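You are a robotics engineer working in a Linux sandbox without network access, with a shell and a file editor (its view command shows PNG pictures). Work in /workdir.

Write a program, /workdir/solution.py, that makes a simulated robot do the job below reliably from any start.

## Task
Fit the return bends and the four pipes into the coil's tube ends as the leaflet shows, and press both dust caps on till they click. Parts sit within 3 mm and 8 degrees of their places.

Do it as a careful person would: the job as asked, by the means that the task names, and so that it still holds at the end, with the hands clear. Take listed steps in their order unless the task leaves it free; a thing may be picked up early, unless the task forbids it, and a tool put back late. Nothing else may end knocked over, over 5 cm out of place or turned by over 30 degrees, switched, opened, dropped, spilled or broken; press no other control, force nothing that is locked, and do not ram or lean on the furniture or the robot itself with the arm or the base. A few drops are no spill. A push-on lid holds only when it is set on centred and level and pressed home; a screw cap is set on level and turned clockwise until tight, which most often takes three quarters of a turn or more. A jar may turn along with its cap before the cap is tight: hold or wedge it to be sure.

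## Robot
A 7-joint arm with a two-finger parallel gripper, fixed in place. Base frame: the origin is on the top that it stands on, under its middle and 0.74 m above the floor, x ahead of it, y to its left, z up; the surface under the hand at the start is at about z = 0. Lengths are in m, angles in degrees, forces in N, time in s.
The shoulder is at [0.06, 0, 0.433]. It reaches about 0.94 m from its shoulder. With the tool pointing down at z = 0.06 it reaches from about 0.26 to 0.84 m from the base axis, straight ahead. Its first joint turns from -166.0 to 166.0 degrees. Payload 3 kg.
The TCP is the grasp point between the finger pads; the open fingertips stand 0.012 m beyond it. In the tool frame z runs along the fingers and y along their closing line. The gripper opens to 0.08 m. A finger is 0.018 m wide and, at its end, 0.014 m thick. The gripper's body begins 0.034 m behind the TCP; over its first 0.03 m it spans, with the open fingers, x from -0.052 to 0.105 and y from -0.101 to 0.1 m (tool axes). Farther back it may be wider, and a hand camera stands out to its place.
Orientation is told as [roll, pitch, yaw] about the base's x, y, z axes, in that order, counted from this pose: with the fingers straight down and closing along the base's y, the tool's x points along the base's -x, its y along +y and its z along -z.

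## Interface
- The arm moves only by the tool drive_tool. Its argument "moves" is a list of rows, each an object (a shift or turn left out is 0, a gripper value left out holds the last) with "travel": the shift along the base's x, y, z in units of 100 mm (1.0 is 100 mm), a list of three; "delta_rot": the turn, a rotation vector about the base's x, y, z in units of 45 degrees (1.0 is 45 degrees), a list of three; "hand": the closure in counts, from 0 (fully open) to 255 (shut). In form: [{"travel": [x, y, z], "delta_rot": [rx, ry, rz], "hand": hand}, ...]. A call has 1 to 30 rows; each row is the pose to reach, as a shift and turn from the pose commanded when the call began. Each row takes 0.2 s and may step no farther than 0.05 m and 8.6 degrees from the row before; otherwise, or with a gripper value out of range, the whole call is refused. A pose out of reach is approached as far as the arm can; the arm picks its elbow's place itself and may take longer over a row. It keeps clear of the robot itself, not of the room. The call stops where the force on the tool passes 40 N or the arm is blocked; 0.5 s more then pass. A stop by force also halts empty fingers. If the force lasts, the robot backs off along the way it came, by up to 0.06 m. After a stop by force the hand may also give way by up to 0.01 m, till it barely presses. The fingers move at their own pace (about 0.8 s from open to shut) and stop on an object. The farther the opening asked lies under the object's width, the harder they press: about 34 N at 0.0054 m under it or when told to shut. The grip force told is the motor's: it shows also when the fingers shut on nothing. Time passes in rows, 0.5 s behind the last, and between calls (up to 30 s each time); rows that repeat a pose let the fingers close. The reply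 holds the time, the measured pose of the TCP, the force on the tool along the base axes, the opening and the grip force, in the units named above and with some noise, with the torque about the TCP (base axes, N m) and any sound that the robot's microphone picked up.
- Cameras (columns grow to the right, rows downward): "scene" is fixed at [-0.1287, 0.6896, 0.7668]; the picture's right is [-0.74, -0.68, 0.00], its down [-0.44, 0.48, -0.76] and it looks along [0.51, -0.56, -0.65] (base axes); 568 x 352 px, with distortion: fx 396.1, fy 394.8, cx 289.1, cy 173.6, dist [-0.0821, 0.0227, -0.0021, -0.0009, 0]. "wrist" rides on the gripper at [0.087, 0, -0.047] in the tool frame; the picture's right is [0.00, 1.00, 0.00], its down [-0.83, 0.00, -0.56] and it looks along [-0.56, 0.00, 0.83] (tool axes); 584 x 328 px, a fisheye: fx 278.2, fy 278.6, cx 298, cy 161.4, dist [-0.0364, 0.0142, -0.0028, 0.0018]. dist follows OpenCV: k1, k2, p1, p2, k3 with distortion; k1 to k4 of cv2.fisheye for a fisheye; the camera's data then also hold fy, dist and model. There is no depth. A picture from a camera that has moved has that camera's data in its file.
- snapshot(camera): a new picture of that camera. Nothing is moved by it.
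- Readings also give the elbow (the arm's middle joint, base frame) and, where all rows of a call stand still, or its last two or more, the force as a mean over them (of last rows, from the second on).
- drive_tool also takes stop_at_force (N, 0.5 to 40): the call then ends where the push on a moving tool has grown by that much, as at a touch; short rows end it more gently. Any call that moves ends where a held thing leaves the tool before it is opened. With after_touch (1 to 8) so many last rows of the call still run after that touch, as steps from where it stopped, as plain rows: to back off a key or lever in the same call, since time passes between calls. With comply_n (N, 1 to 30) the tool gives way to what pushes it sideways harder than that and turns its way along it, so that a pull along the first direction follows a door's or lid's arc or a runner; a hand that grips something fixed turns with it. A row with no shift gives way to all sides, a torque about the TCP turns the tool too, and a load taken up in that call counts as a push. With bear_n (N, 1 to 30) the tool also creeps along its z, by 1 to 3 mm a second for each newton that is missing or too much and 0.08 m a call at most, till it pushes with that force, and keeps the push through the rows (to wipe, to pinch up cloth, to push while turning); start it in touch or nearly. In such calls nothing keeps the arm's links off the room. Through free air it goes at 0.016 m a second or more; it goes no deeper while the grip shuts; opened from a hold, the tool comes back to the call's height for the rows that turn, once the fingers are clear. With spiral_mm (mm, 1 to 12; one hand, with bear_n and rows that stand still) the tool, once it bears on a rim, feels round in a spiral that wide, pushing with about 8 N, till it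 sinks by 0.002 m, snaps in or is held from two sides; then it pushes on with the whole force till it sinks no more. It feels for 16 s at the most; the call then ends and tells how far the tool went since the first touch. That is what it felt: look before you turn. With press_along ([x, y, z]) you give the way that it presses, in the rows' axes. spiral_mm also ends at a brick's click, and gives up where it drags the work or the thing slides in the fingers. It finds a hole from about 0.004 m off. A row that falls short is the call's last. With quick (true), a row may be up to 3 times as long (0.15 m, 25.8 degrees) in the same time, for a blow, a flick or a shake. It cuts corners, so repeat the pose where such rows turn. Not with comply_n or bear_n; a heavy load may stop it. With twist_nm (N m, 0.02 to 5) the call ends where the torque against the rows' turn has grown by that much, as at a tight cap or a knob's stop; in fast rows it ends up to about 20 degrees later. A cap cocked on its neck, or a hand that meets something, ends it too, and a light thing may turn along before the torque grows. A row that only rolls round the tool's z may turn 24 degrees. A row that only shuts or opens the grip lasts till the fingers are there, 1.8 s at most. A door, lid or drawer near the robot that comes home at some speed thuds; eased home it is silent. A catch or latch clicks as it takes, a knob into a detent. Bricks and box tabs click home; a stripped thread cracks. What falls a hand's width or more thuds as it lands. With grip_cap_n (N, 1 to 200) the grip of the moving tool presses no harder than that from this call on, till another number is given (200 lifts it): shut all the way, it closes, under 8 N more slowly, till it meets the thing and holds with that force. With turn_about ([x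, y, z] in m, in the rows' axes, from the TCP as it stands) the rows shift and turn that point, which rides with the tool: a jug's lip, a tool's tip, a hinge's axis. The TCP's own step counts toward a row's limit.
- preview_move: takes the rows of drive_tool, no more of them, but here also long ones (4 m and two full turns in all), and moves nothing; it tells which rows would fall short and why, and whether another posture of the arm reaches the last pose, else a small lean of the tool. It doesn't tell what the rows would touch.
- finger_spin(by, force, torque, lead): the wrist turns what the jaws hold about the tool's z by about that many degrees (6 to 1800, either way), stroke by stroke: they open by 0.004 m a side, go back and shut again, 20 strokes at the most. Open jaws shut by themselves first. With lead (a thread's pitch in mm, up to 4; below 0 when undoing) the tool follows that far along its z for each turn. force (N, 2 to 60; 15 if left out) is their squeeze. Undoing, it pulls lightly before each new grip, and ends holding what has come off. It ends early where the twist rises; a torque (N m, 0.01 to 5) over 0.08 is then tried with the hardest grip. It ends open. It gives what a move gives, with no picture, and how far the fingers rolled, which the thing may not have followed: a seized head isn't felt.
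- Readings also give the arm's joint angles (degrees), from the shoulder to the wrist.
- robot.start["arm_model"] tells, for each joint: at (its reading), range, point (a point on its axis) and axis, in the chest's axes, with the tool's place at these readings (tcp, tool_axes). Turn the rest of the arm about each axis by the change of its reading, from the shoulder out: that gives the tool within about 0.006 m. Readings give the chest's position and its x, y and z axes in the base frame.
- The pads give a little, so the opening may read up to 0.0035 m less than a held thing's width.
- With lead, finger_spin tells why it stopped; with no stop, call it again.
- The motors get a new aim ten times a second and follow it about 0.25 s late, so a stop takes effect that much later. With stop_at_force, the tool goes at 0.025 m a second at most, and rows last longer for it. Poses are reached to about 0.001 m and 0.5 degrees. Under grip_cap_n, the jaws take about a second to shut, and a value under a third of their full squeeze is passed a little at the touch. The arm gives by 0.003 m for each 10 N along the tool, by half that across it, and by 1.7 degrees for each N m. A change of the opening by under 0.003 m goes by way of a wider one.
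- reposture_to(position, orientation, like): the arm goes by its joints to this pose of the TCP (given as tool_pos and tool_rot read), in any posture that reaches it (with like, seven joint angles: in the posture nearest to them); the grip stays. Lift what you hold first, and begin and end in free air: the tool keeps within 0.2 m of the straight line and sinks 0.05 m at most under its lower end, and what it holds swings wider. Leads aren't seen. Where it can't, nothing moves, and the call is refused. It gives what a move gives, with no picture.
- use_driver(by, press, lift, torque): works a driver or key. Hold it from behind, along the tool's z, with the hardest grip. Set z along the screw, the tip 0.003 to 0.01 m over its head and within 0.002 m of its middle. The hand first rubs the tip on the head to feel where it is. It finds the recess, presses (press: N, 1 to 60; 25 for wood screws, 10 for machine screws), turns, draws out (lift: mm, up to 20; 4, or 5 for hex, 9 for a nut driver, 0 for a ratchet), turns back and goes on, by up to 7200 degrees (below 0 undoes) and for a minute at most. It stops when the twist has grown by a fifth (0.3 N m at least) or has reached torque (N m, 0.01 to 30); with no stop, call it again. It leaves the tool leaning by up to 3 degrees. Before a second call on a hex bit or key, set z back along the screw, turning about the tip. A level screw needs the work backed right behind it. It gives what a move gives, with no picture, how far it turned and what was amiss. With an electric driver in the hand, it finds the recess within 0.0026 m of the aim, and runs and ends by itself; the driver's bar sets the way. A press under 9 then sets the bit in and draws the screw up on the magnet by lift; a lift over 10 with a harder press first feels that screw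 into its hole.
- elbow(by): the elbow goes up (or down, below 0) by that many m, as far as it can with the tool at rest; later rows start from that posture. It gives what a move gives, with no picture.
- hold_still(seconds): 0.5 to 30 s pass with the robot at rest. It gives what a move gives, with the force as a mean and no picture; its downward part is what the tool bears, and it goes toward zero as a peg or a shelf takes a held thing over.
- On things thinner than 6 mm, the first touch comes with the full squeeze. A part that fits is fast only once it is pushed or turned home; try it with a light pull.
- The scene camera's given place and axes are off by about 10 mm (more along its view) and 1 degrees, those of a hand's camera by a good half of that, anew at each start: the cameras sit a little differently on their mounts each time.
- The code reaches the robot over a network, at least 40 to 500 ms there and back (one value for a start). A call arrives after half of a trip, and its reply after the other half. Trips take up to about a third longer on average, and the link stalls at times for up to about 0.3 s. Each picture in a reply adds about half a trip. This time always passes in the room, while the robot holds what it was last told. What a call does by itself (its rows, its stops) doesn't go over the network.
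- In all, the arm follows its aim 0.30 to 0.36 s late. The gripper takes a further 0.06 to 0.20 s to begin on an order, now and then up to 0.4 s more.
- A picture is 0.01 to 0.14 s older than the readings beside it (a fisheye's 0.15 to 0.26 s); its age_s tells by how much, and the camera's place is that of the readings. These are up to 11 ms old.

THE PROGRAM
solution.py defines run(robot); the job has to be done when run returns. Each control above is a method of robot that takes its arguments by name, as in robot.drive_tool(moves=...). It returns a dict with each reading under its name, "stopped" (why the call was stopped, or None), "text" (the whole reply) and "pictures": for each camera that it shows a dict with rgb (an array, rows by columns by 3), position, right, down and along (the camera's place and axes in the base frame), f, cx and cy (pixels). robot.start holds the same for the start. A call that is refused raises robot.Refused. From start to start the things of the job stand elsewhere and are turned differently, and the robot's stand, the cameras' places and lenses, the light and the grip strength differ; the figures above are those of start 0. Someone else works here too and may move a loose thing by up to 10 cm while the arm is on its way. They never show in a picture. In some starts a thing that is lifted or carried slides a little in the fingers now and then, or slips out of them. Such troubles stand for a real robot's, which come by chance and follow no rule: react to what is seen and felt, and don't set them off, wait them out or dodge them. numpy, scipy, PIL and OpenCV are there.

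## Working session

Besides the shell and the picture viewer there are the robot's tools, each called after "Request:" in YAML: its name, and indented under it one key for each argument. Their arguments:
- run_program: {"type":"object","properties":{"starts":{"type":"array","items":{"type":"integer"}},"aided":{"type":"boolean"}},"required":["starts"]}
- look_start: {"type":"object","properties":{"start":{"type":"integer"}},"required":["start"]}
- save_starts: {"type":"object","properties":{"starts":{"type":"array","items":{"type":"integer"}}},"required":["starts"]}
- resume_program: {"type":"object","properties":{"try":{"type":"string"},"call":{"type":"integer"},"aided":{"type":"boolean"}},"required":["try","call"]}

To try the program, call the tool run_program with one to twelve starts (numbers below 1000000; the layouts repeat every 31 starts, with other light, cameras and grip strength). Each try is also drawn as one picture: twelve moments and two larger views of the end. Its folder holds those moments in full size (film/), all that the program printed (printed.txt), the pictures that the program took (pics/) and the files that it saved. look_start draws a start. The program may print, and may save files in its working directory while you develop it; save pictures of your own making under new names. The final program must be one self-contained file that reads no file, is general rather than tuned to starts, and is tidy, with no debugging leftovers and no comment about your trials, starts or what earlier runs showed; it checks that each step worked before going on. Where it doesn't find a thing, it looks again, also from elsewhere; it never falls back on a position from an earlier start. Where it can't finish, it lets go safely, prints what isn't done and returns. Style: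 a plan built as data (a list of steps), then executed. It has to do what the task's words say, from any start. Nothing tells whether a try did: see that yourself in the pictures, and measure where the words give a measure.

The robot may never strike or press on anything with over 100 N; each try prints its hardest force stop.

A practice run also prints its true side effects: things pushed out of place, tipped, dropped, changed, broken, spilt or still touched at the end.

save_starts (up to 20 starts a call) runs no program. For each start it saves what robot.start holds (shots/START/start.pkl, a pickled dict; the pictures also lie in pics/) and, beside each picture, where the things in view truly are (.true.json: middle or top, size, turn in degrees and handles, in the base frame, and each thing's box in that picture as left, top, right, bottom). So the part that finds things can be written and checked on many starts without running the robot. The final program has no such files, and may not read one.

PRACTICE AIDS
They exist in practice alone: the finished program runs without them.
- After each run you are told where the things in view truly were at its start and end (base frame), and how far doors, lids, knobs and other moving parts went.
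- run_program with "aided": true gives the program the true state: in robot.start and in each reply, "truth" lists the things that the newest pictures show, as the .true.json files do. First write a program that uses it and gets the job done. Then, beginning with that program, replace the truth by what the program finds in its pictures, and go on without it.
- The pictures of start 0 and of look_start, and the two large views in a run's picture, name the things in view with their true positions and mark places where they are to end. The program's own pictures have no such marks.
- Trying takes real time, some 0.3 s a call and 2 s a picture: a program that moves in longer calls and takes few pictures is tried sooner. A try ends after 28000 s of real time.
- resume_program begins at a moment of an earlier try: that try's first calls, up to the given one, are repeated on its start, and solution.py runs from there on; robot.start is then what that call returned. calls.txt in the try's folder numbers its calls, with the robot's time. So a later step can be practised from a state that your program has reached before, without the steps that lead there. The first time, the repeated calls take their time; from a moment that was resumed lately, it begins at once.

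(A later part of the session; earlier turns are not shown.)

```bash
cd /workdir && cat src/g_*.py src/h_*.py src/i_*.py
```

```text
# ---------------------------------------------------------------- finding the things

WORK_AREA = np.array([(-0.32, -0.66), (0.3, 0.66)])  # in the bench frame


class Scout:
    """Moves the arm about and keeps track of where the things are."""

    def __init__(self, robot):
        self.arm, self.camera, self.rng = Arm(robot), Camera(), np.random.default_rng(0)
        self.parts, self.views = [], []
        self.held = None  # the part in the fingers, posed in the tool frame

    @property
    def bench(self):
        return self.camera.bench

    def others(self, part):
        return [other for other in self.parts if other is not part]

    def missing(self):
        return [kind for kind in KINDS if sum(part.kind is kind for part in self.parts) < kind.count]

    def load(self):
        return load_points(self.arm.gap, self.held)

    def check_hold(self):
        if self.held and self.arm.squeeze < 5:
            kind, self.held = self.held.kind, None
            raise Setback(f"the {kind.name} slipped out of the fingers")

    def look(self, settled=False):
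        if not settled:
            self.arm.wait()
        self.views = self.views[-29:] + [View(self.camera, self.arm.picture(), self.arm.tool, self.arm.gap)]
        return self.views[-1]

    def travel(self, goal):
        room = Room(self.bench, self.parts)
        for _ in range(4):
            route = room.route(self.arm.q, goal, self.load(), self.rng) or []
            if route and all(self.arm.swing(q) for a, b in zip([self.arm.q] + route, route) for q in hops(a, b)):
                return
            self.check_hold()
            outward = unit((self.arm.tool[:3, 3] - SHOULDER) * (1, 1, 0))
            self.arm.line(shifted(self.arm.tool, 0.03 * Z + 0.005 * outward), stop_at_force=10)
        raise Setback("the arm found no way")

    def find_coil(self):
        """Looks round from above the cards until the pattern of tube ends shows."""
        self.arm.line(shifted(self.arm.tool, max(0.34 - self.arm.tool[2, 3], 0) * Z), 0.03)
        side, best = np.sign(self.arm.q[0]) or 1, (0.4, None, None)
        for count, bearing in enumerate(side * np.array([45, 0, -45, -90, -20, 20, 90])):
            for radius in (0.42,) if count < 3 else (0.36, 0.5):
                tool = pose(SHOULDER * (1, 1, 0), turn(Z, bearing)) @ pose((radius, 0, 0.34), turn(Y, 25) @ DOWN)
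                q = postures(tool, np.zeros(1))[0]
                if self.arm.swing(q[np.nanargmin(np.abs(q[:, 2]) + np.abs(q[:, 4]))]):
                    view = self.look()
                    best = max(best, (*spot_coil(view), view), key=lambda found: found[0])
            if count >= 2 and best[0] > 0.6:
                break
        if best[1] is None:
            raise Setback("the coil is not in view")
        self.camera.bench = Bench(best[1])

    def measure_coil(self):
        """Looks at the coil with the hand turned in many ways; that gives both its pose and the camera's mount."""
        for _ in range(2):
            for count, (y, distance) in enumerate([(-0.12, 0.28), (0.12, 0.28), (-0.14, 0.19), (0.14, 0.19),
                                                   (-0.05, 0.18), (0.05, 0.18)]):
                if count in (0, 2):
                    align(self.camera, self.views)
                    calibrate(self.camera, self.views, (8, 5, 3))
                room = Room(self.bench, self.pipes_in_stands())
                q = room.viewpoints(apply(self.bench.frame, [(0, y, RIM_Z)]), distance, self.load(), self.rng)
                if len(q):
                    novelty = np.min([apart(tool_pose(q), view.tool)[1] for view in self.views], 0)
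                    self.travel(q[np.argmax(np.minimum(novelty, 80) - 0.05 * length(q - self.arm.q))])
                    self.look()
            align(self.camera, self.views)
            if calibrate(self.camera, self.views, (8, 5, 3, 2, 2)) > 0.4:
                return
        raise Setback("the coil's tube ends do not match the pictures")

    def pipes_in_stands(self):
        return [Part(kind, self.bench.frame @ pose(hole)) for kind, hole in STAND_HOLES]

    def tour(self, spots, distance, most, views=()):
        """Takes up to that many pictures, so that each of the spots has been seen from several sides."""
        def insight(tool):
            rays = apply(tool, self.camera.mount[:3, 3]) - spots
            weight = self.views[-1].sees(spots, tool) * np.clip(2.6 - length(rays) / distance * 1.4, 0, 1)
            weight = weight * np.clip((70 - angle(rays, Z)) / 20, 0, 1)
            return weight[:, None, None] * (np.eye(3) - unit(rays)[:, :, None] * unit(rays)[:, None])

        def doubt(known):
            return np.mean(np.linalg.det(known + 0.3 * np.eye(3)) ** -0.5, -1)

        q = Room(self.bench, self.parts).viewpoints(spots, distance, self.load(), self.rng)
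        offers = np.array([insight(tool) for tool in tool_pose(q)])
        known, chosen = sum((insight(view.tool) for view in views), np.zeros((len(spots), 3, 3))), []
        while len(chosen) < min(most, len(q)):
            chosen.append(np.argmin(doubt(known + offers)))
            known, offers[chosen[-1]] = known + offers[chosen[-1]], 0
        views = list(views)
        while chosen:
            chosen.sort(key=lambda k: -length(q[k] - self.arm.q))
            self.travel(q[chosen.pop()])
            views.append(self.look())
        return views

    def open_space(self, spacing, heights, around=None, radius=None):
        """A lattice of points at these heights over the bench and the fixtures, or its part around a point."""
        room = Room(self.bench, [])
        points = apply(self.bench.frame, grid(*[np.arange(*span, spacing) for span in WORK_AREA.T], [0]))
        if around is not None:
            points = points[length((points - around)[:, :2]) < radius]
        points = points[self.bench.local(points)[:, 0] < self.bench.card_foot[self.bench.cells(points)[1]] + 0.02]
        floor = room.height(points)
        return (points[:, None] + (floor[:, None] + heights)[..., None] * Z).reshape(-1, 3)

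    def take_stock(self, views, around=None, radius=None):
        """Brings the list of loose parts up to date with the views."""
        for part in [part for part in self.parts if not part.place]:
            good = best_views(views, apply(part.pose, part.kind.balls[:, :3]))
            if good and not refine(part, good, self.others(part), LOOSE / 5, reaches=(3, 2))[1] > 0.45:
                self.parts.remove(part)
        voxels = self.open_space(0.004, np.arange(0.004, 0.07, 0.004), around, radius)
        for _ in range(2):
            count = len(self.parts)
            for cloud in clouds(views, self.parts, voxels)[:20] if self.missing() else []:
                part = identify(cloud, views, self.missing(), self.parts)
                if part and all(length(part.middle - other.middle) > 0.008 for other in self.parts):
                    self.parts.append(part)
            if len(self.parts) == count:
                break

    def survey(self):
        """Looks over the whole bench, and again from elsewhere while parts are missing."""
        views = [] if self.parts else self.views
        self.parts = self.parts or self.pipes_in_stands()
        for most in (8, 5, 5):
            views = self.tour(self.open_space(0.03, [0.01]), 0.33, most, views)
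            map_bench(self.bench, views)
            self.take_stock(views)
            if not self.missing():
                return

    def search(self, around, radius):
        """Looks closely at the surroundings of a point."""
        views = []
        for most in (3, 2):
            views = self.tour(self.open_space(radius / 6, [0.012], around, radius), 0.17 + radius / 2, most, views)
            self.take_stock(views, around, radius + 0.04)
            if not self.missing():
                return



# ---------------------------------------------------------------- choosing grasps

SPARES = np.array([0.018, 0.012, 0.007, 0.004])  # by how much the fingers may open beyond a part's width


@dataclass(eq=False)
class Stop:
    """A pose in which the tool takes or leaves a part, reached in a straight line from a posture in free air."""
    tool: np.ndarray
    spot: np.ndarray  # the part's pose there
    gap: float
    cost: float
    hover: np.ndarray = None


@dataclass(eq=False)
class Transfer:
    grasp: Grasp = None
    stops: tuple = ()
    surcharge: float = np.inf
    goal: np.ndarray = None

    @property
    def cost(self):
        return self.surcharge + sum(stop.cost for stop in self.stops)


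class Planner:
    """Finds ways to handle one part while the others stay where they are."""

    def __init__(self, bench, kind, others, near):
        self.room, self.kind, self.near, self.stops = Room(bench, others), kind, near, {}

    def stop(self, tool, spot, width):
        key = (*np.round(tool[:3].ravel(), 4), width)
        if key not in self.stops:
            costs = self.room.body_cost(tool[None]) if tool[2, 2] < -0.15 and abs(tool[2, 1]) < 0.5 else [np.inf]
            if np.isfinite(costs[0]):
                costs = costs + self.room.finger_cost(tool, width + SPARES) + shortfall(SPARES, 0.004, 0.018)
            self.stops[key] = Stop(tool, spot, width + SPARES[np.argmin(costs)], min(costs))
        return self.stops[key]

    def picks(self, start):
        for grasp in self.kind.grasps:
            twists = (0, -20, 20, -35, 35, -48, 48) if grasp.aligns and start[2, 2] > 0.9 else (0,)
            for twist in twists:
                spot = start @ pose(axes=turn(Z, twist))
                stop = self.stop(spot @ grasp.tool, spot, grasp.width + PITCH * abs(np.sin(np.radians(twist))))
                if np.isfinite(stop.cost):
                    yield Transfer(grasp, (stop,), grasp.cost + abs(twist) / 12)

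    def puts(self, pick, goal):
        for yaw in range(0, 360, self.kind.symmetry):
            spot = goal @ pose(axes=turn(Z, yaw))
            stop = self.stop(spot @ pick.grasp.tool, spot, pick.grasp.width)
            if np.isfinite(stop.cost):
                turned = sum(angle(first.spot[:3, 0], spot[:3, 0]) for first in pick.stops)
                yield Transfer(pick.grasp, (*pick.stops, stop), pick.surcharge + turned / 400, spot)

    def cheapest(self, transfers):
        """The best of the transfers; the arm's postures are worked out only for those that can still win."""
        best = Transfer()
        for transfer in sorted(transfers, key=lambda transfer: transfer.cost):
            for stop in transfer.stops:
                if stop.hover is None and transfer.cost + 0.3 < best.cost:
                    load = load_points(stop.gap, Part(self.kind, inv(stop.tool) @ stop.spot))
                    way = self.room.way_out(stop.tool, load, stop.spot[2, 3] > 0.004 and stop.spot[2, 2] > 0.99)
                    strain, stop.hover = (np.inf, None) if way is None else self.room.approach(stop.tool, way, self.near)
                    stop.cost += strain
            if transfer.cost < best.cost and all(stop.hover is not None for stop in transfer.stops):
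                best = transfer
        return best

    def transfer(self, start, goal):
        return self.cheapest(put for pick in self.picks(start) if pick.grasp.inserts for put in self.puts(pick, goal))

    def rests(self, near):
        """Stable poses for the part on free spots of the bench and the racks, each with its awkwardness."""
        def roominess(spots):
            around = spots[:, None] + np.concatenate([ring(mm, 0) for mm in (0, 10, 20, 30, 40, 55, 70, 90, 110)])
            rise = np.maximum(self.room.height(around) - spots[:, 2:] - 0.002, 0)
            crowding = (np.minimum(rise, 0.03) / (length(around - spots[:, None]) + 0.005) ** 2).mean(1)
            return -crowding - 3 * np.abs(length((spots - SHOULDER)[:, :2]) - 0.48) - length(spots - near)

        bench = self.room.bench
        for spots in (bench.bare[::23], apply(bench.frame, RACK_LANDS)):
            if len(spots):
                spot = pose(spots[roominess(spots).argmax()], bench.frame[:3, :3])
                for awkwardness, rest in enumerate(self.kind.rests[:2]):
                    for yaw in range(0, 360 if awkwardness else self.kind.symmetry, 45):
                        T = spot @ pose(axes=turn(Z, yaw)) @ rest
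                        on_rack = spot[2, 3] > RACK_Z / 2
                        free = self.room.clearance(apply(T, self.kind.balls[:, :3])[None] + 0.01 * Z)[0][0] > 0.01
                        if free and not (on_rack and (awkwardness or yaw != 90 % self.kind.symmetry)):
                            yield awkwardness, T

    def detour(self, start, goal):
        """The best transfer to a resting place from which the part is easier to fit."""
        picks, best = list(self.picks(start)), Transfer()
        for awkwardness, rest in self.rests(start[:3, 3]):
            first = self.cheapest(put for pick in picks for put in self.puts(pick, rest))
            moves = np.greater(apart(start, rest), (0.02, 20)).any()
            if first.cost < best.cost and moves:
                first.surcharge += min(self.transfer(rest, goal).cost, 25 + 10 * awkwardness)
                best = min(best, first, key=lambda transfer: transfer.cost)
        return best


# ---------------------------------------------------------------- doing the job

SQUEEZE = 0.007  # how far under a part's width the fingers are told to shut
LEAD_IN = 0.018  # the last stretch of a part's way down
IN_HAND = np.array([0.002, 0.0002, 0.002, 1, 4, 1.5])  # how a part may move between the pads
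IN_TUBE = np.array([0.001, 0.001, 0.003, 3, 3, 1])


class Fitter(Scout):
    """Takes parts and puts them in their places."""

    def __init__(self, robot):
        super().__init__(robot)
        self.grasp, self.lateness = None, {}

    def planner(self, kind, others):
        return Planner(self.bench, kind, others, self.arm.q)

    def occupant(self, place):
        return next((part for part in self.parts if part.place is place), None)

    def goal(self, place):
        """Where a place is in the base frame; a cap's place goes with the top of its pipe."""
        goal = self.bench.frame @ place.pose
        for pipe in self.parts if place.kind is CAP else []:
            top = apply(pipe.pose, (CAP_SEAT_Z - SEAT_Z + 0.01) * Z)
            if pipe.kind is OUTLET and pipe.place and length(top - goal[:3, 3]) < 0.03:
                return shifted(goal, (top - goal[:3, 3]) * (1, 1, 0))
        return goal

    def urgency(self, part):
        """How hard the part would be to fit if it were left till the last of its kind."""
        if part not in self.lateness:
            last = max(k for k, place in enumerate(PLACES) if place.kind is part.kind)
            others = [Part(place.kind, self.goal(place)) for place in PLACES[:last]]
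            others += [other for other in self.parts if KINDS.index(other.kind) > KINDS.index(part.kind)]
            self.lateness[part] = self.planner(part.kind, others).transfer(part.pose, self.goal(PLACES[last])).cost
        return 1.2 * min(self.lateness[part], 15)

    def choose(self, place):
        """The loose part to handle next for a place, and how."""
        planners = {part: self.planner(part.kind, self.others(part))
                    for part in self.parts if part.kind is place.kind and not part.place}
        options = [(part, planner.transfer(part.pose, self.goal(place))) for part, planner in planners.items()]
        if not any(transfer.stops for _, transfer in options):
            options = [(part, planner.detour(part.pose, self.goal(place))) for part, planner in planners.items()]
        part, transfer = min(options, key=lambda option: option[1].cost - self.urgency(option[0]))
        if not transfer.stops:
            raise Setback(f"no {place.kind.name} can be grasped")
        return part, transfer

    def take(self, part, transfer):
        """Grasps a part and lifts it into free air."""
        arm, pick, grasp = self.arm, transfer.stops[0], transfer.grasp
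        self.travel(pick.hover)
        arm.grip(pick.gap)
        view, hover = self.look(settled=True), arm.tool
        seen, match = refine(part, [view], self.others(part), RESTING)
        if match < 0.45 or apart(seen, part.pose)[0] > 0.004:
            self.parts.remove(part)
            self.search(part.middle, 0.14)
            raise Setback(f"the {part.kind.name} is not where it was")
        tool, part.pose = seen @ inv(part.pose) @ pick.tool, seen
        if not arm.ease_to(tool, unit(hover[:3, 3] - tool[:3, 3]) * 0.025):
            arm.line(hover)
            raise Setback(f"the hand did not get to the {part.kind.name}")
        arm.grip(grasp.width - SQUEEZE)
        if abs(arm.gap - grasp.width + 0.001) > 0.0035:
            arm.grip(pick.gap)
            arm.line(hover)
            raise Setback(f"the fingers did not close on the {part.kind.name} as they should")
        self.parts.remove(part)
        offset = apply(inv(arm.tool), tool[:3, 3]) * (1, 0, 1)
        self.held, self.grasp = Part(part.kind, shifted(inv(grasp.tool), offset)), grasp
        arm.line(hover, stop_at_force=15)
        self.check_hold()

    def look_in_hand(self):
        """Measures how the part sits between the fingers. Tells whether that is much as it was."""
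        view, before = self.look(), self.held.pose
        self.check_hold()
        carried = Part(self.held.kind, view.tool @ before)
        seen, match = refine(carried, [view], self.parts, IN_HAND, view.tool @ pose(PAD_Z * Z), (10, 6, 3, 2))
        return np.less(apart(self.held.pose, before), (0.003, 4)).all()

    def carry(self, goal):
        """Brings the held part over its goal. Gives the stop there."""
        for _ in range(4):
            planner = self.planner(self.held.kind, self.parts)
            hold = Transfer(Grasp(inv(self.held.pose), self.grasp.width, 0), surcharge=0)
            stops = planner.cheapest(planner.puts(hold, goal)).stops
            if not stops:
                raise Setback(f"the {self.held.kind.name} cannot be put there as it is held")
            self.travel(stops[0].hover)
            if self.look_in_hand():
                return stops[0]
        raise Setback(f"the {self.held.kind.name} keeps moving in the fingers")

    def put(self, goal, force):
        """Lowers the held part till it bears with that force at its goal, lets go and withdraws."""
        arm = self.arm
        for _ in range(3):
            stop = self.carry(goal)
            hover, tool = arm.tool, stop.spot @ inv(self.held.pose)
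            if arm.ease_to(shifted(tool, LEAD_IN * Z), 0.01 * Z):
                arm.line(shifted(arm.aim, -(LEAD_IN + force / 4000) * Z), step=0.002, rest=1, stop_at_force=force)
            if 0.003 < arm.tool[2, 3] - tool[2, 3] < LEAD_IN:
                arm.feel_in(force)
            self.check_hold()
            if arm.tool[2, 3] - tool[2, 3] < 0.003:
                arm.line(arm.tool)
                arm.grip(stop.gap)
                self.parts.append(Part(self.held.kind, stop.spot))
                self.held = None
                arm.line(shifted(arm.aim, (hover[2, 3] - tool[2, 3]) * Z), stop_at_force=15)
                return self.parts[-1]
            arm.line(shifted(arm.aim, (hover[2, 3] - arm.aim[2, 3]) * Z))
        raise Setback(f"the {self.held.kind.name} does not go down all the way")

    def seated(self, part, views):
        """Measures a fitted part. Tells whether it sits in its place."""
        views = best_views(views, apply(part.pose, part.kind.balls[:, :3]))
        part.pose, match = refine(part, views, self.others(part), IN_TUBE, part.pose)
        goal = self.goal(part.place)
        return match > 0.4 and apart(part.pose, goal)[0] < 0.0025 and angle(part.pose[:3, 2], Z) < 6.5

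    def fit(self, place):
        """Gets a part into a place, whatever that takes."""
        for _ in range(8):
            if self.occupant(place):
                return
            try:
                self.try_fit(place)
            except Setback as setback:
                print(f"{place.name}: {setback}")
                self.recover()
        raise Setback("it did not work out")

    def try_fit(self, place):
        if all(part.place for part in self.parts if part.kind is place.kind):
            self.survey()
            return
        part, transfer = self.choose(place)
        final = apart(transfer.goal, self.goal(place))[0] < 0.001
        self.take(part, transfer)
        part = self.put(transfer.goal, 10 if final else 3)
        part.place = place if final else None
        if final and not self.seated(part, [self.look()]):
            self.parts.remove(part)
            self.search(part.middle, 0.08)

    def recover(self):
        """Frees the hand after a setback."""
        if self.held:
            planner = self.planner(self.held.kind, self.parts)
            hold = Transfer(Grasp(inv(self.held.pose), self.grasp.width, 0), surcharge=0)
            down = planner.cheapest(put for awkwardness, rest in planner.rests(self.arm.tool[:3, 3])
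                                    for put in planner.puts(hold, rest) if not awkwardness)
            self.put(down.goal, 3)
        elif self.missing():
            self.arm.grip(0.08)
            self.search(self.arm.tool[:3, 3], 0.18)


PLACES = TUBE_PLACES + CAP_PLACES
PLAN = ([("find the coil", Fitter.find_coil), ("measure the coil", Fitter.measure_coil),
         ("find the parts", Fitter.survey)]
        + [(f"fit the {place.name}", Fitter.fit, place) for place in TUBE_PLACES]
        + [(f"press on the {place.name}", Fitter.fit, place) for place in CAP_PLACES])


def run(robot):
    fitter = Fitter(robot)
    for name, action, *arguments in PLAN:
        action(fitter, *arguments)
```

```bash
cd /workdir && cat off.py why.py dl.py ed.py brief.py last.sh lay.py hv.py; ls runs
```

```text
# offline layouts from truth
from dl import *
import lay
K={k.name:k for k in KINDS}
def layout(i):
    T=lay.things(i); o,R,L,b=lay.frame(T); F=pose((*o,0),turn(Z,heading(R[0])))@pose((-.05,0,0))
    foot=np.full(MAP_SIZE[1],.398); ys=MAP_CORNER[1]+np.arange(MAP_SIZE[1])/1000
    parts=[Part(k,F@pose(h)) for k,h in STAND_HOLES]
    for t in T:
        c=np.array(t['centre']); l=apply(inv(F),c)
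        if t['name'] in('leaflet','circuit chart'): foot[np.abs(ys-l[1])<max(t['size'][:2])/2+.01]=.175
        if t['name']=='dust cap': parts.append(Part(CAP,pose((*c[:2],0),F[:3,:3])))
        if t['name']=='return bend':
            C=[pose(c,turn(Z,t['yaw'])@turn(X if t['tilt']>40 else Y,s*t['tilt']))@pose(-.022*Z) for s in(1,-1)]
            rm=Room(Bench(F),[])
            C.sort(key=lambda T:np.maximum(rm.height(apply(T,BEND.pieces.reshape(-1,3)))-apply(T,BEND.pieces.reshape(-1,3))[:,2],0).sum())
            parts.append(Part(BEND,C[0]))
    bare=apply(F,grid(np.arange(-.25,.12,.004),np.arange(-.55,.55,.004),[0])); l=apply(inv(F),bare)
    bare=bare[(np.min([box_distance(l,*b) for b in FIXTURES],0)>.05)&(box_distance(bare,*PEDESTAL)>.05)]
    return Bench(F,foot,bare),parts
if __name__=='__main__':
  for i in map(int,sys.argv[1:]):
    b,parts=layout(i); near=np.array([0,0,0,130,0,50,0.]); t=time.time(); out=[]
    P=TUBE_PLACES+CAP_PLACES
    def late(p):
        k=max(j for j,pl in enumerate(P) if pl.kind is p.kind)
        return min(Planner(b,p.kind,[Part(pl.kind,b.frame@pl.pose) for pl in P[:k]]+[o for o in parts if KINDS.index(o.kind)>KINDS.index(p.kind)],near).transfer(p.pose,b.frame@P[k].pose).cost,15)
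    L={p:late(p) for p in parts}
    for pl in P:
        goal=b.frame@pl.pose; loose=[p for p in parts if p.kind is pl.kind and not p.place]
        if not loose: out.append('-'); parts.append(Part(pl.kind,goal,pl)); continue
        C=[(Planner(b,p.kind,[o for o in parts if o is not p],near).transfer(p.pose,goal),p) for p in loose]
        tr,p=min(C,key=lambda c:c[0].cost-1.2*L[c[1]])
        s='%.1f'%tr.cost
        if tr.cost>6:
            s+='(%s t%d r%.2f'%(b.local(p.middle)[:2].round(2),angle(p.pose[:3,2],Z),length((p.middle-SHOULDER)[:2]))
            if tr.stops: s+=' s%.1f %.1f %.1f'%(tr.surcharge,*[x.cost for x in tr.stops])
            else: s+=' detour %.1f'%Planner(b,p.kind,[o for o in parts if o is not p],near).detour(p.pose,goal).cost
            s+=')'
        out.append(s); p.pose,p.place=goal,pl
    print(i,'%ds'%(time.time()-t),*out,flush=True)
from off import *
def why(i,x,y,src=None):
    b,parts=layout(i); near=np.array([0,0,0,130,0,50,0.])
    if src: d=load(src); b,parts=d['cam'].bench,d['P']
    p=min(parts,key=lambda p:length(b.local(p.middle)[:2]-(x,y)))
    pl=Planner(b,p.kind,[o for o in parts if o is not p and KINDS.index(o.kind)>=KINDS.index(p.kind)],near); pk=list(pl.picks(p.pose))
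    best=pl.cheapest(pk); bi=pl.cheapest(t for t in pk if t.grasp.inserts)
    print(i,p.kind.name,p.middle.round(3),'z',p.pose[:3,2].round(2),'hand ok',len(pk),sum(t.grasp.inserts for t in pk),'best %.1f ins %.1f'%(best.cost,bi.cost),'|',*['%.0f'%pl.transfer(p.pose,b.frame@P.pose).cost for P in TUBE_PLACES+CAP_PLACES if P.kind is p.kind])
    if not np.isfinite(best.cost):
        R=[]
        for t in pk:
            s=t.stops[0]; q=postures(s.tool,SWINGS).reshape(-1,7); q=q[np.isfinite(q).all(1)]
            if len(q):
                own,room=pl.room.arm_gaps(q); jr=joint_room(q); m=np.minimum(np.minimum(own-.012,room-.01)*500,jr-1); k=m.argmax()
                R.append((m[k].round(1),own[k].round(3),room[k].round(3),jr[k].round(1),q[k].round(),s.tool[:3,2].round(2),pl.room.way_out(s.tool,load_points(s.gap),False)))
        for r in sorted(R,key=lambda r:-r[0])[:2]: print('    ',*r)
if __name__=='__main__':
  for a in [(15,-.12,.25),(10,-.14,.07),(26,-.11,-.13),(13,-.12,.15),(5,-.09,-.17),(14,-.05,-.12,'11_14'),(17,-.06,-.2,'11_17'),(18,.1,-.38),(18,.05,-.38),(22,.1,.38),(22,.05,.38),(22,.04,-.01),(1,-.08,-.12),(11,-.08,-.23,'11_11'),(10,.06,-.24),(9,-.09,.09),(4,.05,.24),(14,.09,-.18,'11_14'),(28,-.03,.24,'11_28')]: why(*a)
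# load a dump
import pickle,glob,sys,time,cv2,numpy as np
from sol import *
import sol
np.set_printoptions(precision=4,suppress=True,linewidth=200)
def rundir(r):
    if r is None: return sorted(glob.glob('runs/*'))[-1]
    if str(r).startswith('runs'): return r
    a,_,b=str(r).partition('_'); return glob.glob('runs/%03d_start%s'%(int(a),b or '*'))[0]
def load(r=None):
    d=pickle.load(open(rundir(r)+'/dump.pkl','rb'))
    cam=Camera(d['mount']); 
    if d['bench']: cam.bench=Bench(*d['bench'])
    d['cam']=cam
    K={k.name:k for k in KINDS}
    d['P']=[Part(K[n],T) for n,T in d['parts']]
    return d
def rgb(d,i): return cv2.imdecode(d['pics'][i][0]['rgb'],1)
def view(d,i):
    p,tool,gap,tr=d['pics'][i]; p=dict(p); p['rgb']=rgb(d,i)
    v=View(d['cam'],p,tool,gap); v.rgb=p['rgb']; v.truth=tr; return v
def truths(d,upto=None):
    T=[]
    for p in d['pics'][:upto]:
        for t in p[3] or []:
            if not any(np.linalg.norm(np.subtract(t['centre'],u['centre']))<.004 for u in T): T.append(t)
    return T
def centre(p):
    P=p.kind.pieces.reshape(-1,3); return apply(p.pose,(P.min(0)+P.max(0))/2)
def compare(parts,T,verbose=False):
    T=[t for t in T if t['name'] not in('leaflet','circuit chart')]
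    out=[];used=set(); worst=0
    for t in T:
        c=[p for p in parts if p.kind.name==t['name']]
        p=min(c,key=lambda p:length(centre(p)-t['centre'])) if c else None
        e=(centre(p)-t['centre'])*1000 if p else np.full(3,999.)
        if length(e)>15: out.append(f"MISSED {t}"); continue
        used.add(id(p)); tilt=angle(p.pose[:3,2],Z)
        dy=(heading(p.pose[:3,0])-t['yaw']+90)%180-90 if p.kind is BEND else 0
        worst=max(worst,length(e))
        if verbose or length(e)>2 or abs(dy)>3 or abs(tilt-t['tilt'])>3: out.append(f"{t['name']} {t['centre']} err {e.round(1)} yaw {dy:.1f} tilt {tilt:.0f}/{t['tilt']}")
    for p in parts:
        if id(p) not in used: out.append(f"GHOST {p.kind.name} {centre(p)}")
    return len(T),worst,out
import sys
def rep(f,a,b):
    f=f if '.' in f else __import__('glob').glob(f'src/{f}_*.py')[0]
    s=open(f).read(); assert s.count(a)==1,(f,s.count(a),a[:80]); open(f,'w').write(s.replace(a,b))
def cut(f,a,z,b):
    "replace from a up to (not including) z; z None = end"
    f=f if '.' in f else __import__('glob').glob(f'src/{f}_*.py')[0]
    s=open(f).read(); assert s.count(a)==1,(f,s.count(a),a[:80]); i=s.index(a); j=s.index(z,i+1) if z else len(s); open(f,'w').write(s[:i]+b+s[j:])
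# condensed log: hides unremarkable lines
import sys,re,glob,os,numpy as np
n=sys.argv[1] if len(sys.argv)>1 else sorted(os.listdir('runs'))[-1].split('_')[0]
os.system('date')
for d in sorted(glob.glob(f'runs/{n}*')):
    print('##',d); head=None
    for l in open(d+'/log.txt'):
        l=re.sub(r'\s+',' ',l).replace(',','').replace('[ ','[').replace(' ]',']').strip(); l=re.sub(r'; the commanded pose[^\[]*','',l)[:int(os.environ.get('W',260))]
        l=l.split(' ',1)[-1]
        if '==' in l and 'DETOUR' not in l: head=l; continue
        m=re.search(r'ERR \[(.*?)\] yaw (\S+) tilt (\d+)/(\d+)',l)
        fine=not m or (np.linalg.norm([float(x) for x in m[1].split()])<1.7 and abs(int(m[3])-int(m[4]))<3)
        if fine and (' hand m' in l or 'seat True' in l) : continue
        if ' snap ' in l or '!route 3' in l or '!posture' in l: continue
        if head and 'DETOUR' not in l: print(head)
        head=None; print(l)
# usage: last.sh [glob]
n=${1:-$(ls runs | tail -1 | cut -d_ -f1)}; date
for d in runs/$n*; do echo $d; cut -c1-${W:-230} $d/log.txt | tr -s ' ' | tr -d ',' | sed 's/\[ /[/g; s/ \]/]/g; s/; the commanded pose[^[]*//'; done
import json,pickle,numpy as np,cv2
def things(i):
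    T={}
    for c in('scene','wrist'):
        for t in json.load(open(f'shots/{i}/pics/000_{c}.true.json'))['things']:
            T[(t['name'],tuple(t['centre']))]=t
    return list(T.values())
def frame(T):
    a=[np.array(t['centre'][:2]) for t in T if t['name']=='thin inlet pipe']
    b=[np.array(t['centre'][:2]) for t in T if t['name']=='outlet pipe']
    o=(a[0]+a[1])/2; y=a[0]-a[1]; L=np.linalg.norm(y); y/=L; x=np.array([y[1],-y[0]])
    return o,np.array([x,y]),L,[(np.array([x,y])@(q-o)).round(3) for q in b]
if __name__=='__main__':
  im=np.full((1000,1500,3),255,np.uint8)
  P=lambda q:(int(750-q[1]*1200),int(400-q[0]*1200))
  for i in range(31):
    T=things(i);o,R,L,b=frame(T)
    base=R@(np.array([0.06,0])-o)
    yaw=np.degrees(np.arctan2(R[0,1],R[0,0]))
    rr=sorted(np.hypot(t['centre'][0]-.06,t['centre'][1]) for t in T if t['name'] not in('circuit chart','leaflet'))
    print(i,'L',round(L,3),b[0],b[1],'base',base.round(2),'yaw',round(yaw),'r',np.round(rr[:2],2),np.round(rr[-3:],2),[(t['name'][:4],(R@(np.array(t['centre'][:2])-o)).round(3).tolist(),t['size'],round(t['yaw']-yaw)) for t in T if t['name'] in('circuit chart','leaflet')])
    cv2.circle(im,P(base),8,(0,0,0),1); cv2.line(im,P(base),P(base+R@[.05,0]),(0,0,0)); cv2.putText(im,str(i),P(base+[-.015,0]),0,.4,(0,0,0))
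    for t in T:
        q=R@(np.array(t['centre'][:2])-o)
        if t['name']=='return bend':
            d=R@[np.cos(np.radians(t['yaw'])),np.sin(np.radians(t['yaw']))]*.02
            c=(0,120,0) if t['tilt']==0 else (255,0,0) if t['tilt']<30 else (0,0,255)
            cv2.line(im,P(q-d),P(q+d),c,2)
            if t['tilt']: cv2.putText(im,str(i),P(q),0,.45,c)
        elif t['name']=='dust cap': cv2.circle(im,P(q),10,(0,200,255),2)
        else: cv2.circle(im,P(q),6,(200,0,200),1)
  cv2.imwrite('pics/lay.png',im)
from dl import *
from mont import mont
K={k.name:k for k in KINDS}
def crop(v,c,items,h=80,s=3):
    u=v.project(c); M=np.array([[s,0,s*(h-u[0])],[0,s,s*(h-u[1])]]); im=cv2.warpAffine(v.rgb,M,(2*h*s,2*h*s),flags=cv2.INTER_CUBIC)
    for pcs,col in items:
        for p in v.project(v.outline(pcs)[0]): cv2.circle(im,tuple(int(round(x)) for x in M@[*p,1]),1,col,-1)
    return im
if __name__=='__main__':
    d=load(sys.argv[1]); ims=[]
    for i,k,a,b,oth in d['extra']:
        if str(i) in sys.argv[2:]:
            v=view(d,i); k=K[k]; ims.append(crop(v,apply(v.tool@a,k.middle),[(apply(v.tool@a,k.pieces),(0,255,0)),(apply(v.tool@b,k.pieces),(0,120,255))]))
    mont(ims,'pics/m.png',3,1)
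003_start0
004_start0
005_start0
006_start0
007_start0
009_start0
010_start0
011_start10
011_start11
011_start14
011_start15
011_start17
011_start18
011_start28
011_start32
012_start0
013_start0
014_start0
014_start16
014_start20
014_start3
015_start22
```

```bash
cd /workdir && ls runs/014_start20 runs/014_start20/film | head -40; python3 brief.py 014 | cut -c1-200 | head -70
```

```text
runs/014_start20:
calls.txt
dump.pkl
film
film.png
log.txt
pics
printed.txt
solution.py

runs/014_start20/film:
00_0s.png
01_40s.png
02_77s.png
03_129s.png
04_186s.png
05_261s.png
06_396s.png
07_543s.png
08_711s.png
09_831s.png
10_977s.png
11_1098s.png
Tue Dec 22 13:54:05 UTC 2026
## runs/014_start0
c57 p17 == bend across the rows 1 [0.055 0.089 0.027] t14 cost 0.9 0.5 1.5 w12 [-1. 0. 40.] tilt15
c73 p19 hand m0.76 ERR [-1.1 1.4 1.3] yaw 1 tilt 0/1
c76 p19 . drive_tool stopped in row 7: TOUCH[] [-1.1 1.3 0.3]
c77 p19 . drive_tool stopped in row 4: it sank and bears again or is held from two sides[] [-0.1 -0.4 1.3] [107.5 73.1 -67.4 163.6 100.5 81.1 -24.5]
c77 p19 spiral {'stopped': 'stopped in row 4: it sank and bears again or is held from two sides[0.2998 0.0344 0.1044] 'tool_rot': [0.1 15.0 -29.7] 'contact_force': [-0.1 -0.4 1.3] 'mean force': [-1.51
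c184 p32 == back-row bend 4 [0.118 -0.163 0.023] t0 cost 0.9 0.2 0.1 w12 [-1. 0. 40.] tilt15
c205 p34 . drive_tool stopped in row 4: TOUCH[] [-0.7 -0.3 0.4]
c206 p34 . drive_tool stopped in row 4: it sank and bears again or is held from two sides[] [0.4 0.9 1.1] [53.2 18.6 -19.1 161.3 -35.2 12.0 -20.0]
c206 p34 spiral {'stopped': 'stopped in row 4: it sank and bears again or is held from two sides[0.3135 0.1668 0.1056] 'tool_rot': [-0.2 15.6 89.8] 'contact_force': [0.4 0.9 1.1] 'mean force': [0.01 -
c233 p38 == front-row bend 2 [-0.028 0.375 0.023] t0 cost 1.9 0.3 3.6 w12 [-15. 0. 36.] tilt0
c245 p39 . reposture_to the held thing left the tool[] thud [0.6 0.5 -0.4] [-21.4 9.8 39.8 156.6 76.5 -3.0 0.6]
c245 p39 >> front-row bend 2: the return bend slipped out of the fingers
c256 p42 search [0.449 0.0552 0.1926] 0.18 missing []
c256 p42 == front-row bend 2 [-0.052 -0.422 0.023] t0 cost 1.7 0.2 3.7 w12 [-15. 0. 36.] tilt0
c271 p44 hand m0.73 ERR [0.4 -0.7 1.3] yaw -0 tilt 0/4
c302 p48 == front-row bend 4 [0.164 0.209 0.006] t90 cost 37.7 2.9 0.2 w53 [-3. 8. 19.] tilt90 DETOUR [-0.08 0.38 0.01]
c320 p50 == front-row bend 4 [-0.082 0.405 0.006] t90 cost 37.1 0.1 0.0 w44 [0. 8. 16.] tilt90 DETOUR [-0.1 0.39 0.01]
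c333 p52 hand m0.88 ERR [-0.3 0.1 1.9] yaw 0 tilt 90/90
c337 p52 spiral {'stopped': None 'time_s': 677.6 'tool_pos': [0.2097 0.4526 0.0173] 'tool_rot': [-0.1 0.0 45.0] 'contact_force': [-1.3 -2.2 3.4] 'mean force': [0.07 -0.23 2.8] 'finger_gap': 0.0432 'gr
c341 p53 hand m0.86 ERR [-0.6 -0.2 1.6] yaw 0 tilt 90/90
c345 p53 spiral {'stopped': None 'time_s': 706.0 'tool_pos': [0.2101 0.4527 0.0174] 'tool_rot': [-0.1 0.0 45.1] 'contact_force': [-1.1 -1.2 3.9] 'mean force': [0.04 -0.26 2.95] 'finger_gap': 0.0432 'g
c349 p54 hand m0.82 ERR [-0.6 0.2 2.6] yaw 0 tilt 90/90
c353 p54 spiral {'stopped': None 'time_s': 734.3 'tool_pos': [0.2103 0.4526 0.0186] 'tool_rot': [0.0 0.0 45.1] 'contact_force': [-0.5 0.4 0.5] 'mean force': [-0.1 -0.05 2.84] 'finger_gap': 0.0425 'gra
c354 p54 >> front-row bend 4: the return bend does not go down all the way
c354 p54 !CRASH 1461 in fit 1474 in try_fit 1446 in put 1555 in run 1503 in run 1464 in fit 1487 in recover 1431 in put 1419 in carry 1283 in cheapest 1274 in puts ValueError: matmul: Input operand 0 
c354 p54 end cpu 55
## runs/014_start16
c59 p17 == bend across the rows 1 [-0.145 -0.294 0.023] t0 cost 3.1 0.6 0.2 w12 [-2. 0. 40.] tilt45
c74 p19 hand m0.79 ERR [0.8 -3.4 0.6] yaw -1 tilt 0/1
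c81 p19 . drive_tool stopped in row 7: TOUCH[] [0.2 0.6 0.9]
c82 p19 . drive_tool stopped in row 4: it sank and bears again or is held from two sides[] [1.0 -0.2 1.0] [-43.9 25.3 5.0 148.7 30.8 48.9 6.7]
c82 p19 spiral {'stopped': 'stopped in row 4: it sank and bears again or is held from two sides[0.3086 -0.1228 0.1027] 'tool_rot': [0.3 45.0 -74.7] 'contact_force': [1.0 -0.2 1.0] 'mean force': [-0.2 
c87 p20 == bend across the rows 2 [0.102 0.141 0.023] t0 cost 0.5 0.1 0.1 w44 [-0. -1. 26.] tilt20
c104 p22 . drive_tool stopped in row 7: TOUCH[] [-1.0 -0.2 0.0]
c105 p22 . drive_tool stopped in row 4: it sank and bears again or is held from two sides[] [-0.3 0.0 0.1] [-5.9 21.6 -10.8 159.4 -21.7 17.7 -9.9]
c105 p22 spiral {'stopped': 'stopped in row 4: it sank and bears again or is held from two sides[0.3309 -0.0942 0.0886] 'tool_rot': [0.0 20.1 15.1] 'contact_force': [-0.3 0.0 0.1] 'mean force': [-1.94
c136 p26 == back-row bend 2 [-0.064 0.14 0.027] t17 cost 0.6 0.5 1.2 w12 [0. 0. 40.] tilt0
c149 p27 . reposture_to the held thing left the tool[] thud [1.1 1.5 -0.8] [27.6 12.7 -51.4 149.5 32.9 -9.9 -83.9]
c149 p27 >> back-row bend 2: the return bend slipped out of the fingers
c160 p30 search [0.4984 -0.2835 0.2878] 0.18 missing []
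c160 p30 == back-row bend 2 [0.13 0.457 0.023] t0 cost 0.5 0.5 1.2 w12 [0. 0. 40.] tilt0
c177 p32 hand m0.69 ERR [-0.5 -0.5 2.2] yaw -0 tilt 0/1
c189 p33 seat False [0.1 0.7 -3.1] 2.2 m0.85 ERR [1.2 0.9 -2.5] yaw -0 tilt 2/0
c205 p38 search [0.2782 -0.1651 0.0824] 0.08 missing []
c205 p38 == back-row bend 2 [0.014 -0.071 0.084] t0 cost 0.4 1.2 1.3 w12 [0. 0. 40.] tilt0
c220 p40 hand m0.79 ERR [1.1 1.3 -1.2] yaw -0 tilt 0/2
c227 p40 . drive_tool stopped in row 6: TOUCH[] [0.6 1.0 -0.3]
c228 p40 . drive_tool stopped in row 4: it sank and bears again or is held from two sides[] [0.2 -0.6 0.3] [44.4 39.6 -53.3 161.3 104.0 31.4 27.6]
c228 p40 spiral {'stopped': 'stopped in row 4: it sank and bears again or is held from two sides[0.2787 -0.1658 0.1018] 'tool_rot': [0.7 0.2 -135.0] 'contact_force': [0.2 -0.6 0.3] 'mean force': [0.3 
c233 p41 seat False [-0.4 -0.5 -3.2] 1.2 m0.82 ERR [-0.3 -1.2 -2.6] yaw -0 tilt 1/0
c249 p46 search [0.2766 -0.1672 0.0824] 0.08 missing ['return bend']
c249 p46 == back-row bend 2 [0.043 -0.246 0.023] t0 cost 0.6 0.2 1.2 w12 [0. 0. 40.] tilt0
c261 p47 !route None [-69.5 21.1 -0.5 163.3 -1.1 -4.0 -8.6] [65.6 28.8 -78.6 169.0 81.1 28.5 43.7]
c269 p48 . drive_tool stopped in row 3: TOUCH[] [0.0 -1.3 0.2]
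c274 p49 . drive_tool stopped in row 3: TOUCH[] [-0.1 -0.5 -0.2]
c279 p50 . drive_tool stopped in row 3: TOUCH[] [-1.1 -0.5 2.0]
c280 p50 >> back-row bend 2: the return bend does not go down all the way
c285 p51 hand m0.83 ERR [0.2 0.4 -2.2] yaw -0 tilt 0/2
c295 p51 == back-row bend 2 [-0.213 0.13 0.023] t0 cost 1.3 0.2 1.4 w44 [-0. -3. 30.] tilt30
c310 p53 . drive_tool stopped in row 3: TOUCH[] [0.2 -0.5 0.4]
c314 p54 hand m0.72 ERR [-0.8 0.4 -0.1] yaw -0 tilt 0/3
c315 p54 . drive_tool stopped in row 3: TOUCH[] [0.6 -0.3 3.2]
c319 p55 hand m0.69 ERR [0. 0.8 -0.2] yaw -0 tilt 0/3
c320 p55 . drive_tool stopped in row 3: TOUCH[] [-0.1 0.3 0.9]
c321 p55 >> back-row bend 2: the return bend does not go down all the way
c325 p56 hand m0.66 ERR [-0.1 -0. -0.6] yaw -0 tilt 0/4
c335 p56 == back-row bend 2 [0.107 -0.196 0.023] t0 cost 0.4 0.1 1.4 w12 [0. 0. 40.] tilt0
c353 p58 . drive_tool stopped in row 3: TOUCH[] [-0.3 1.1 -0.9]
```

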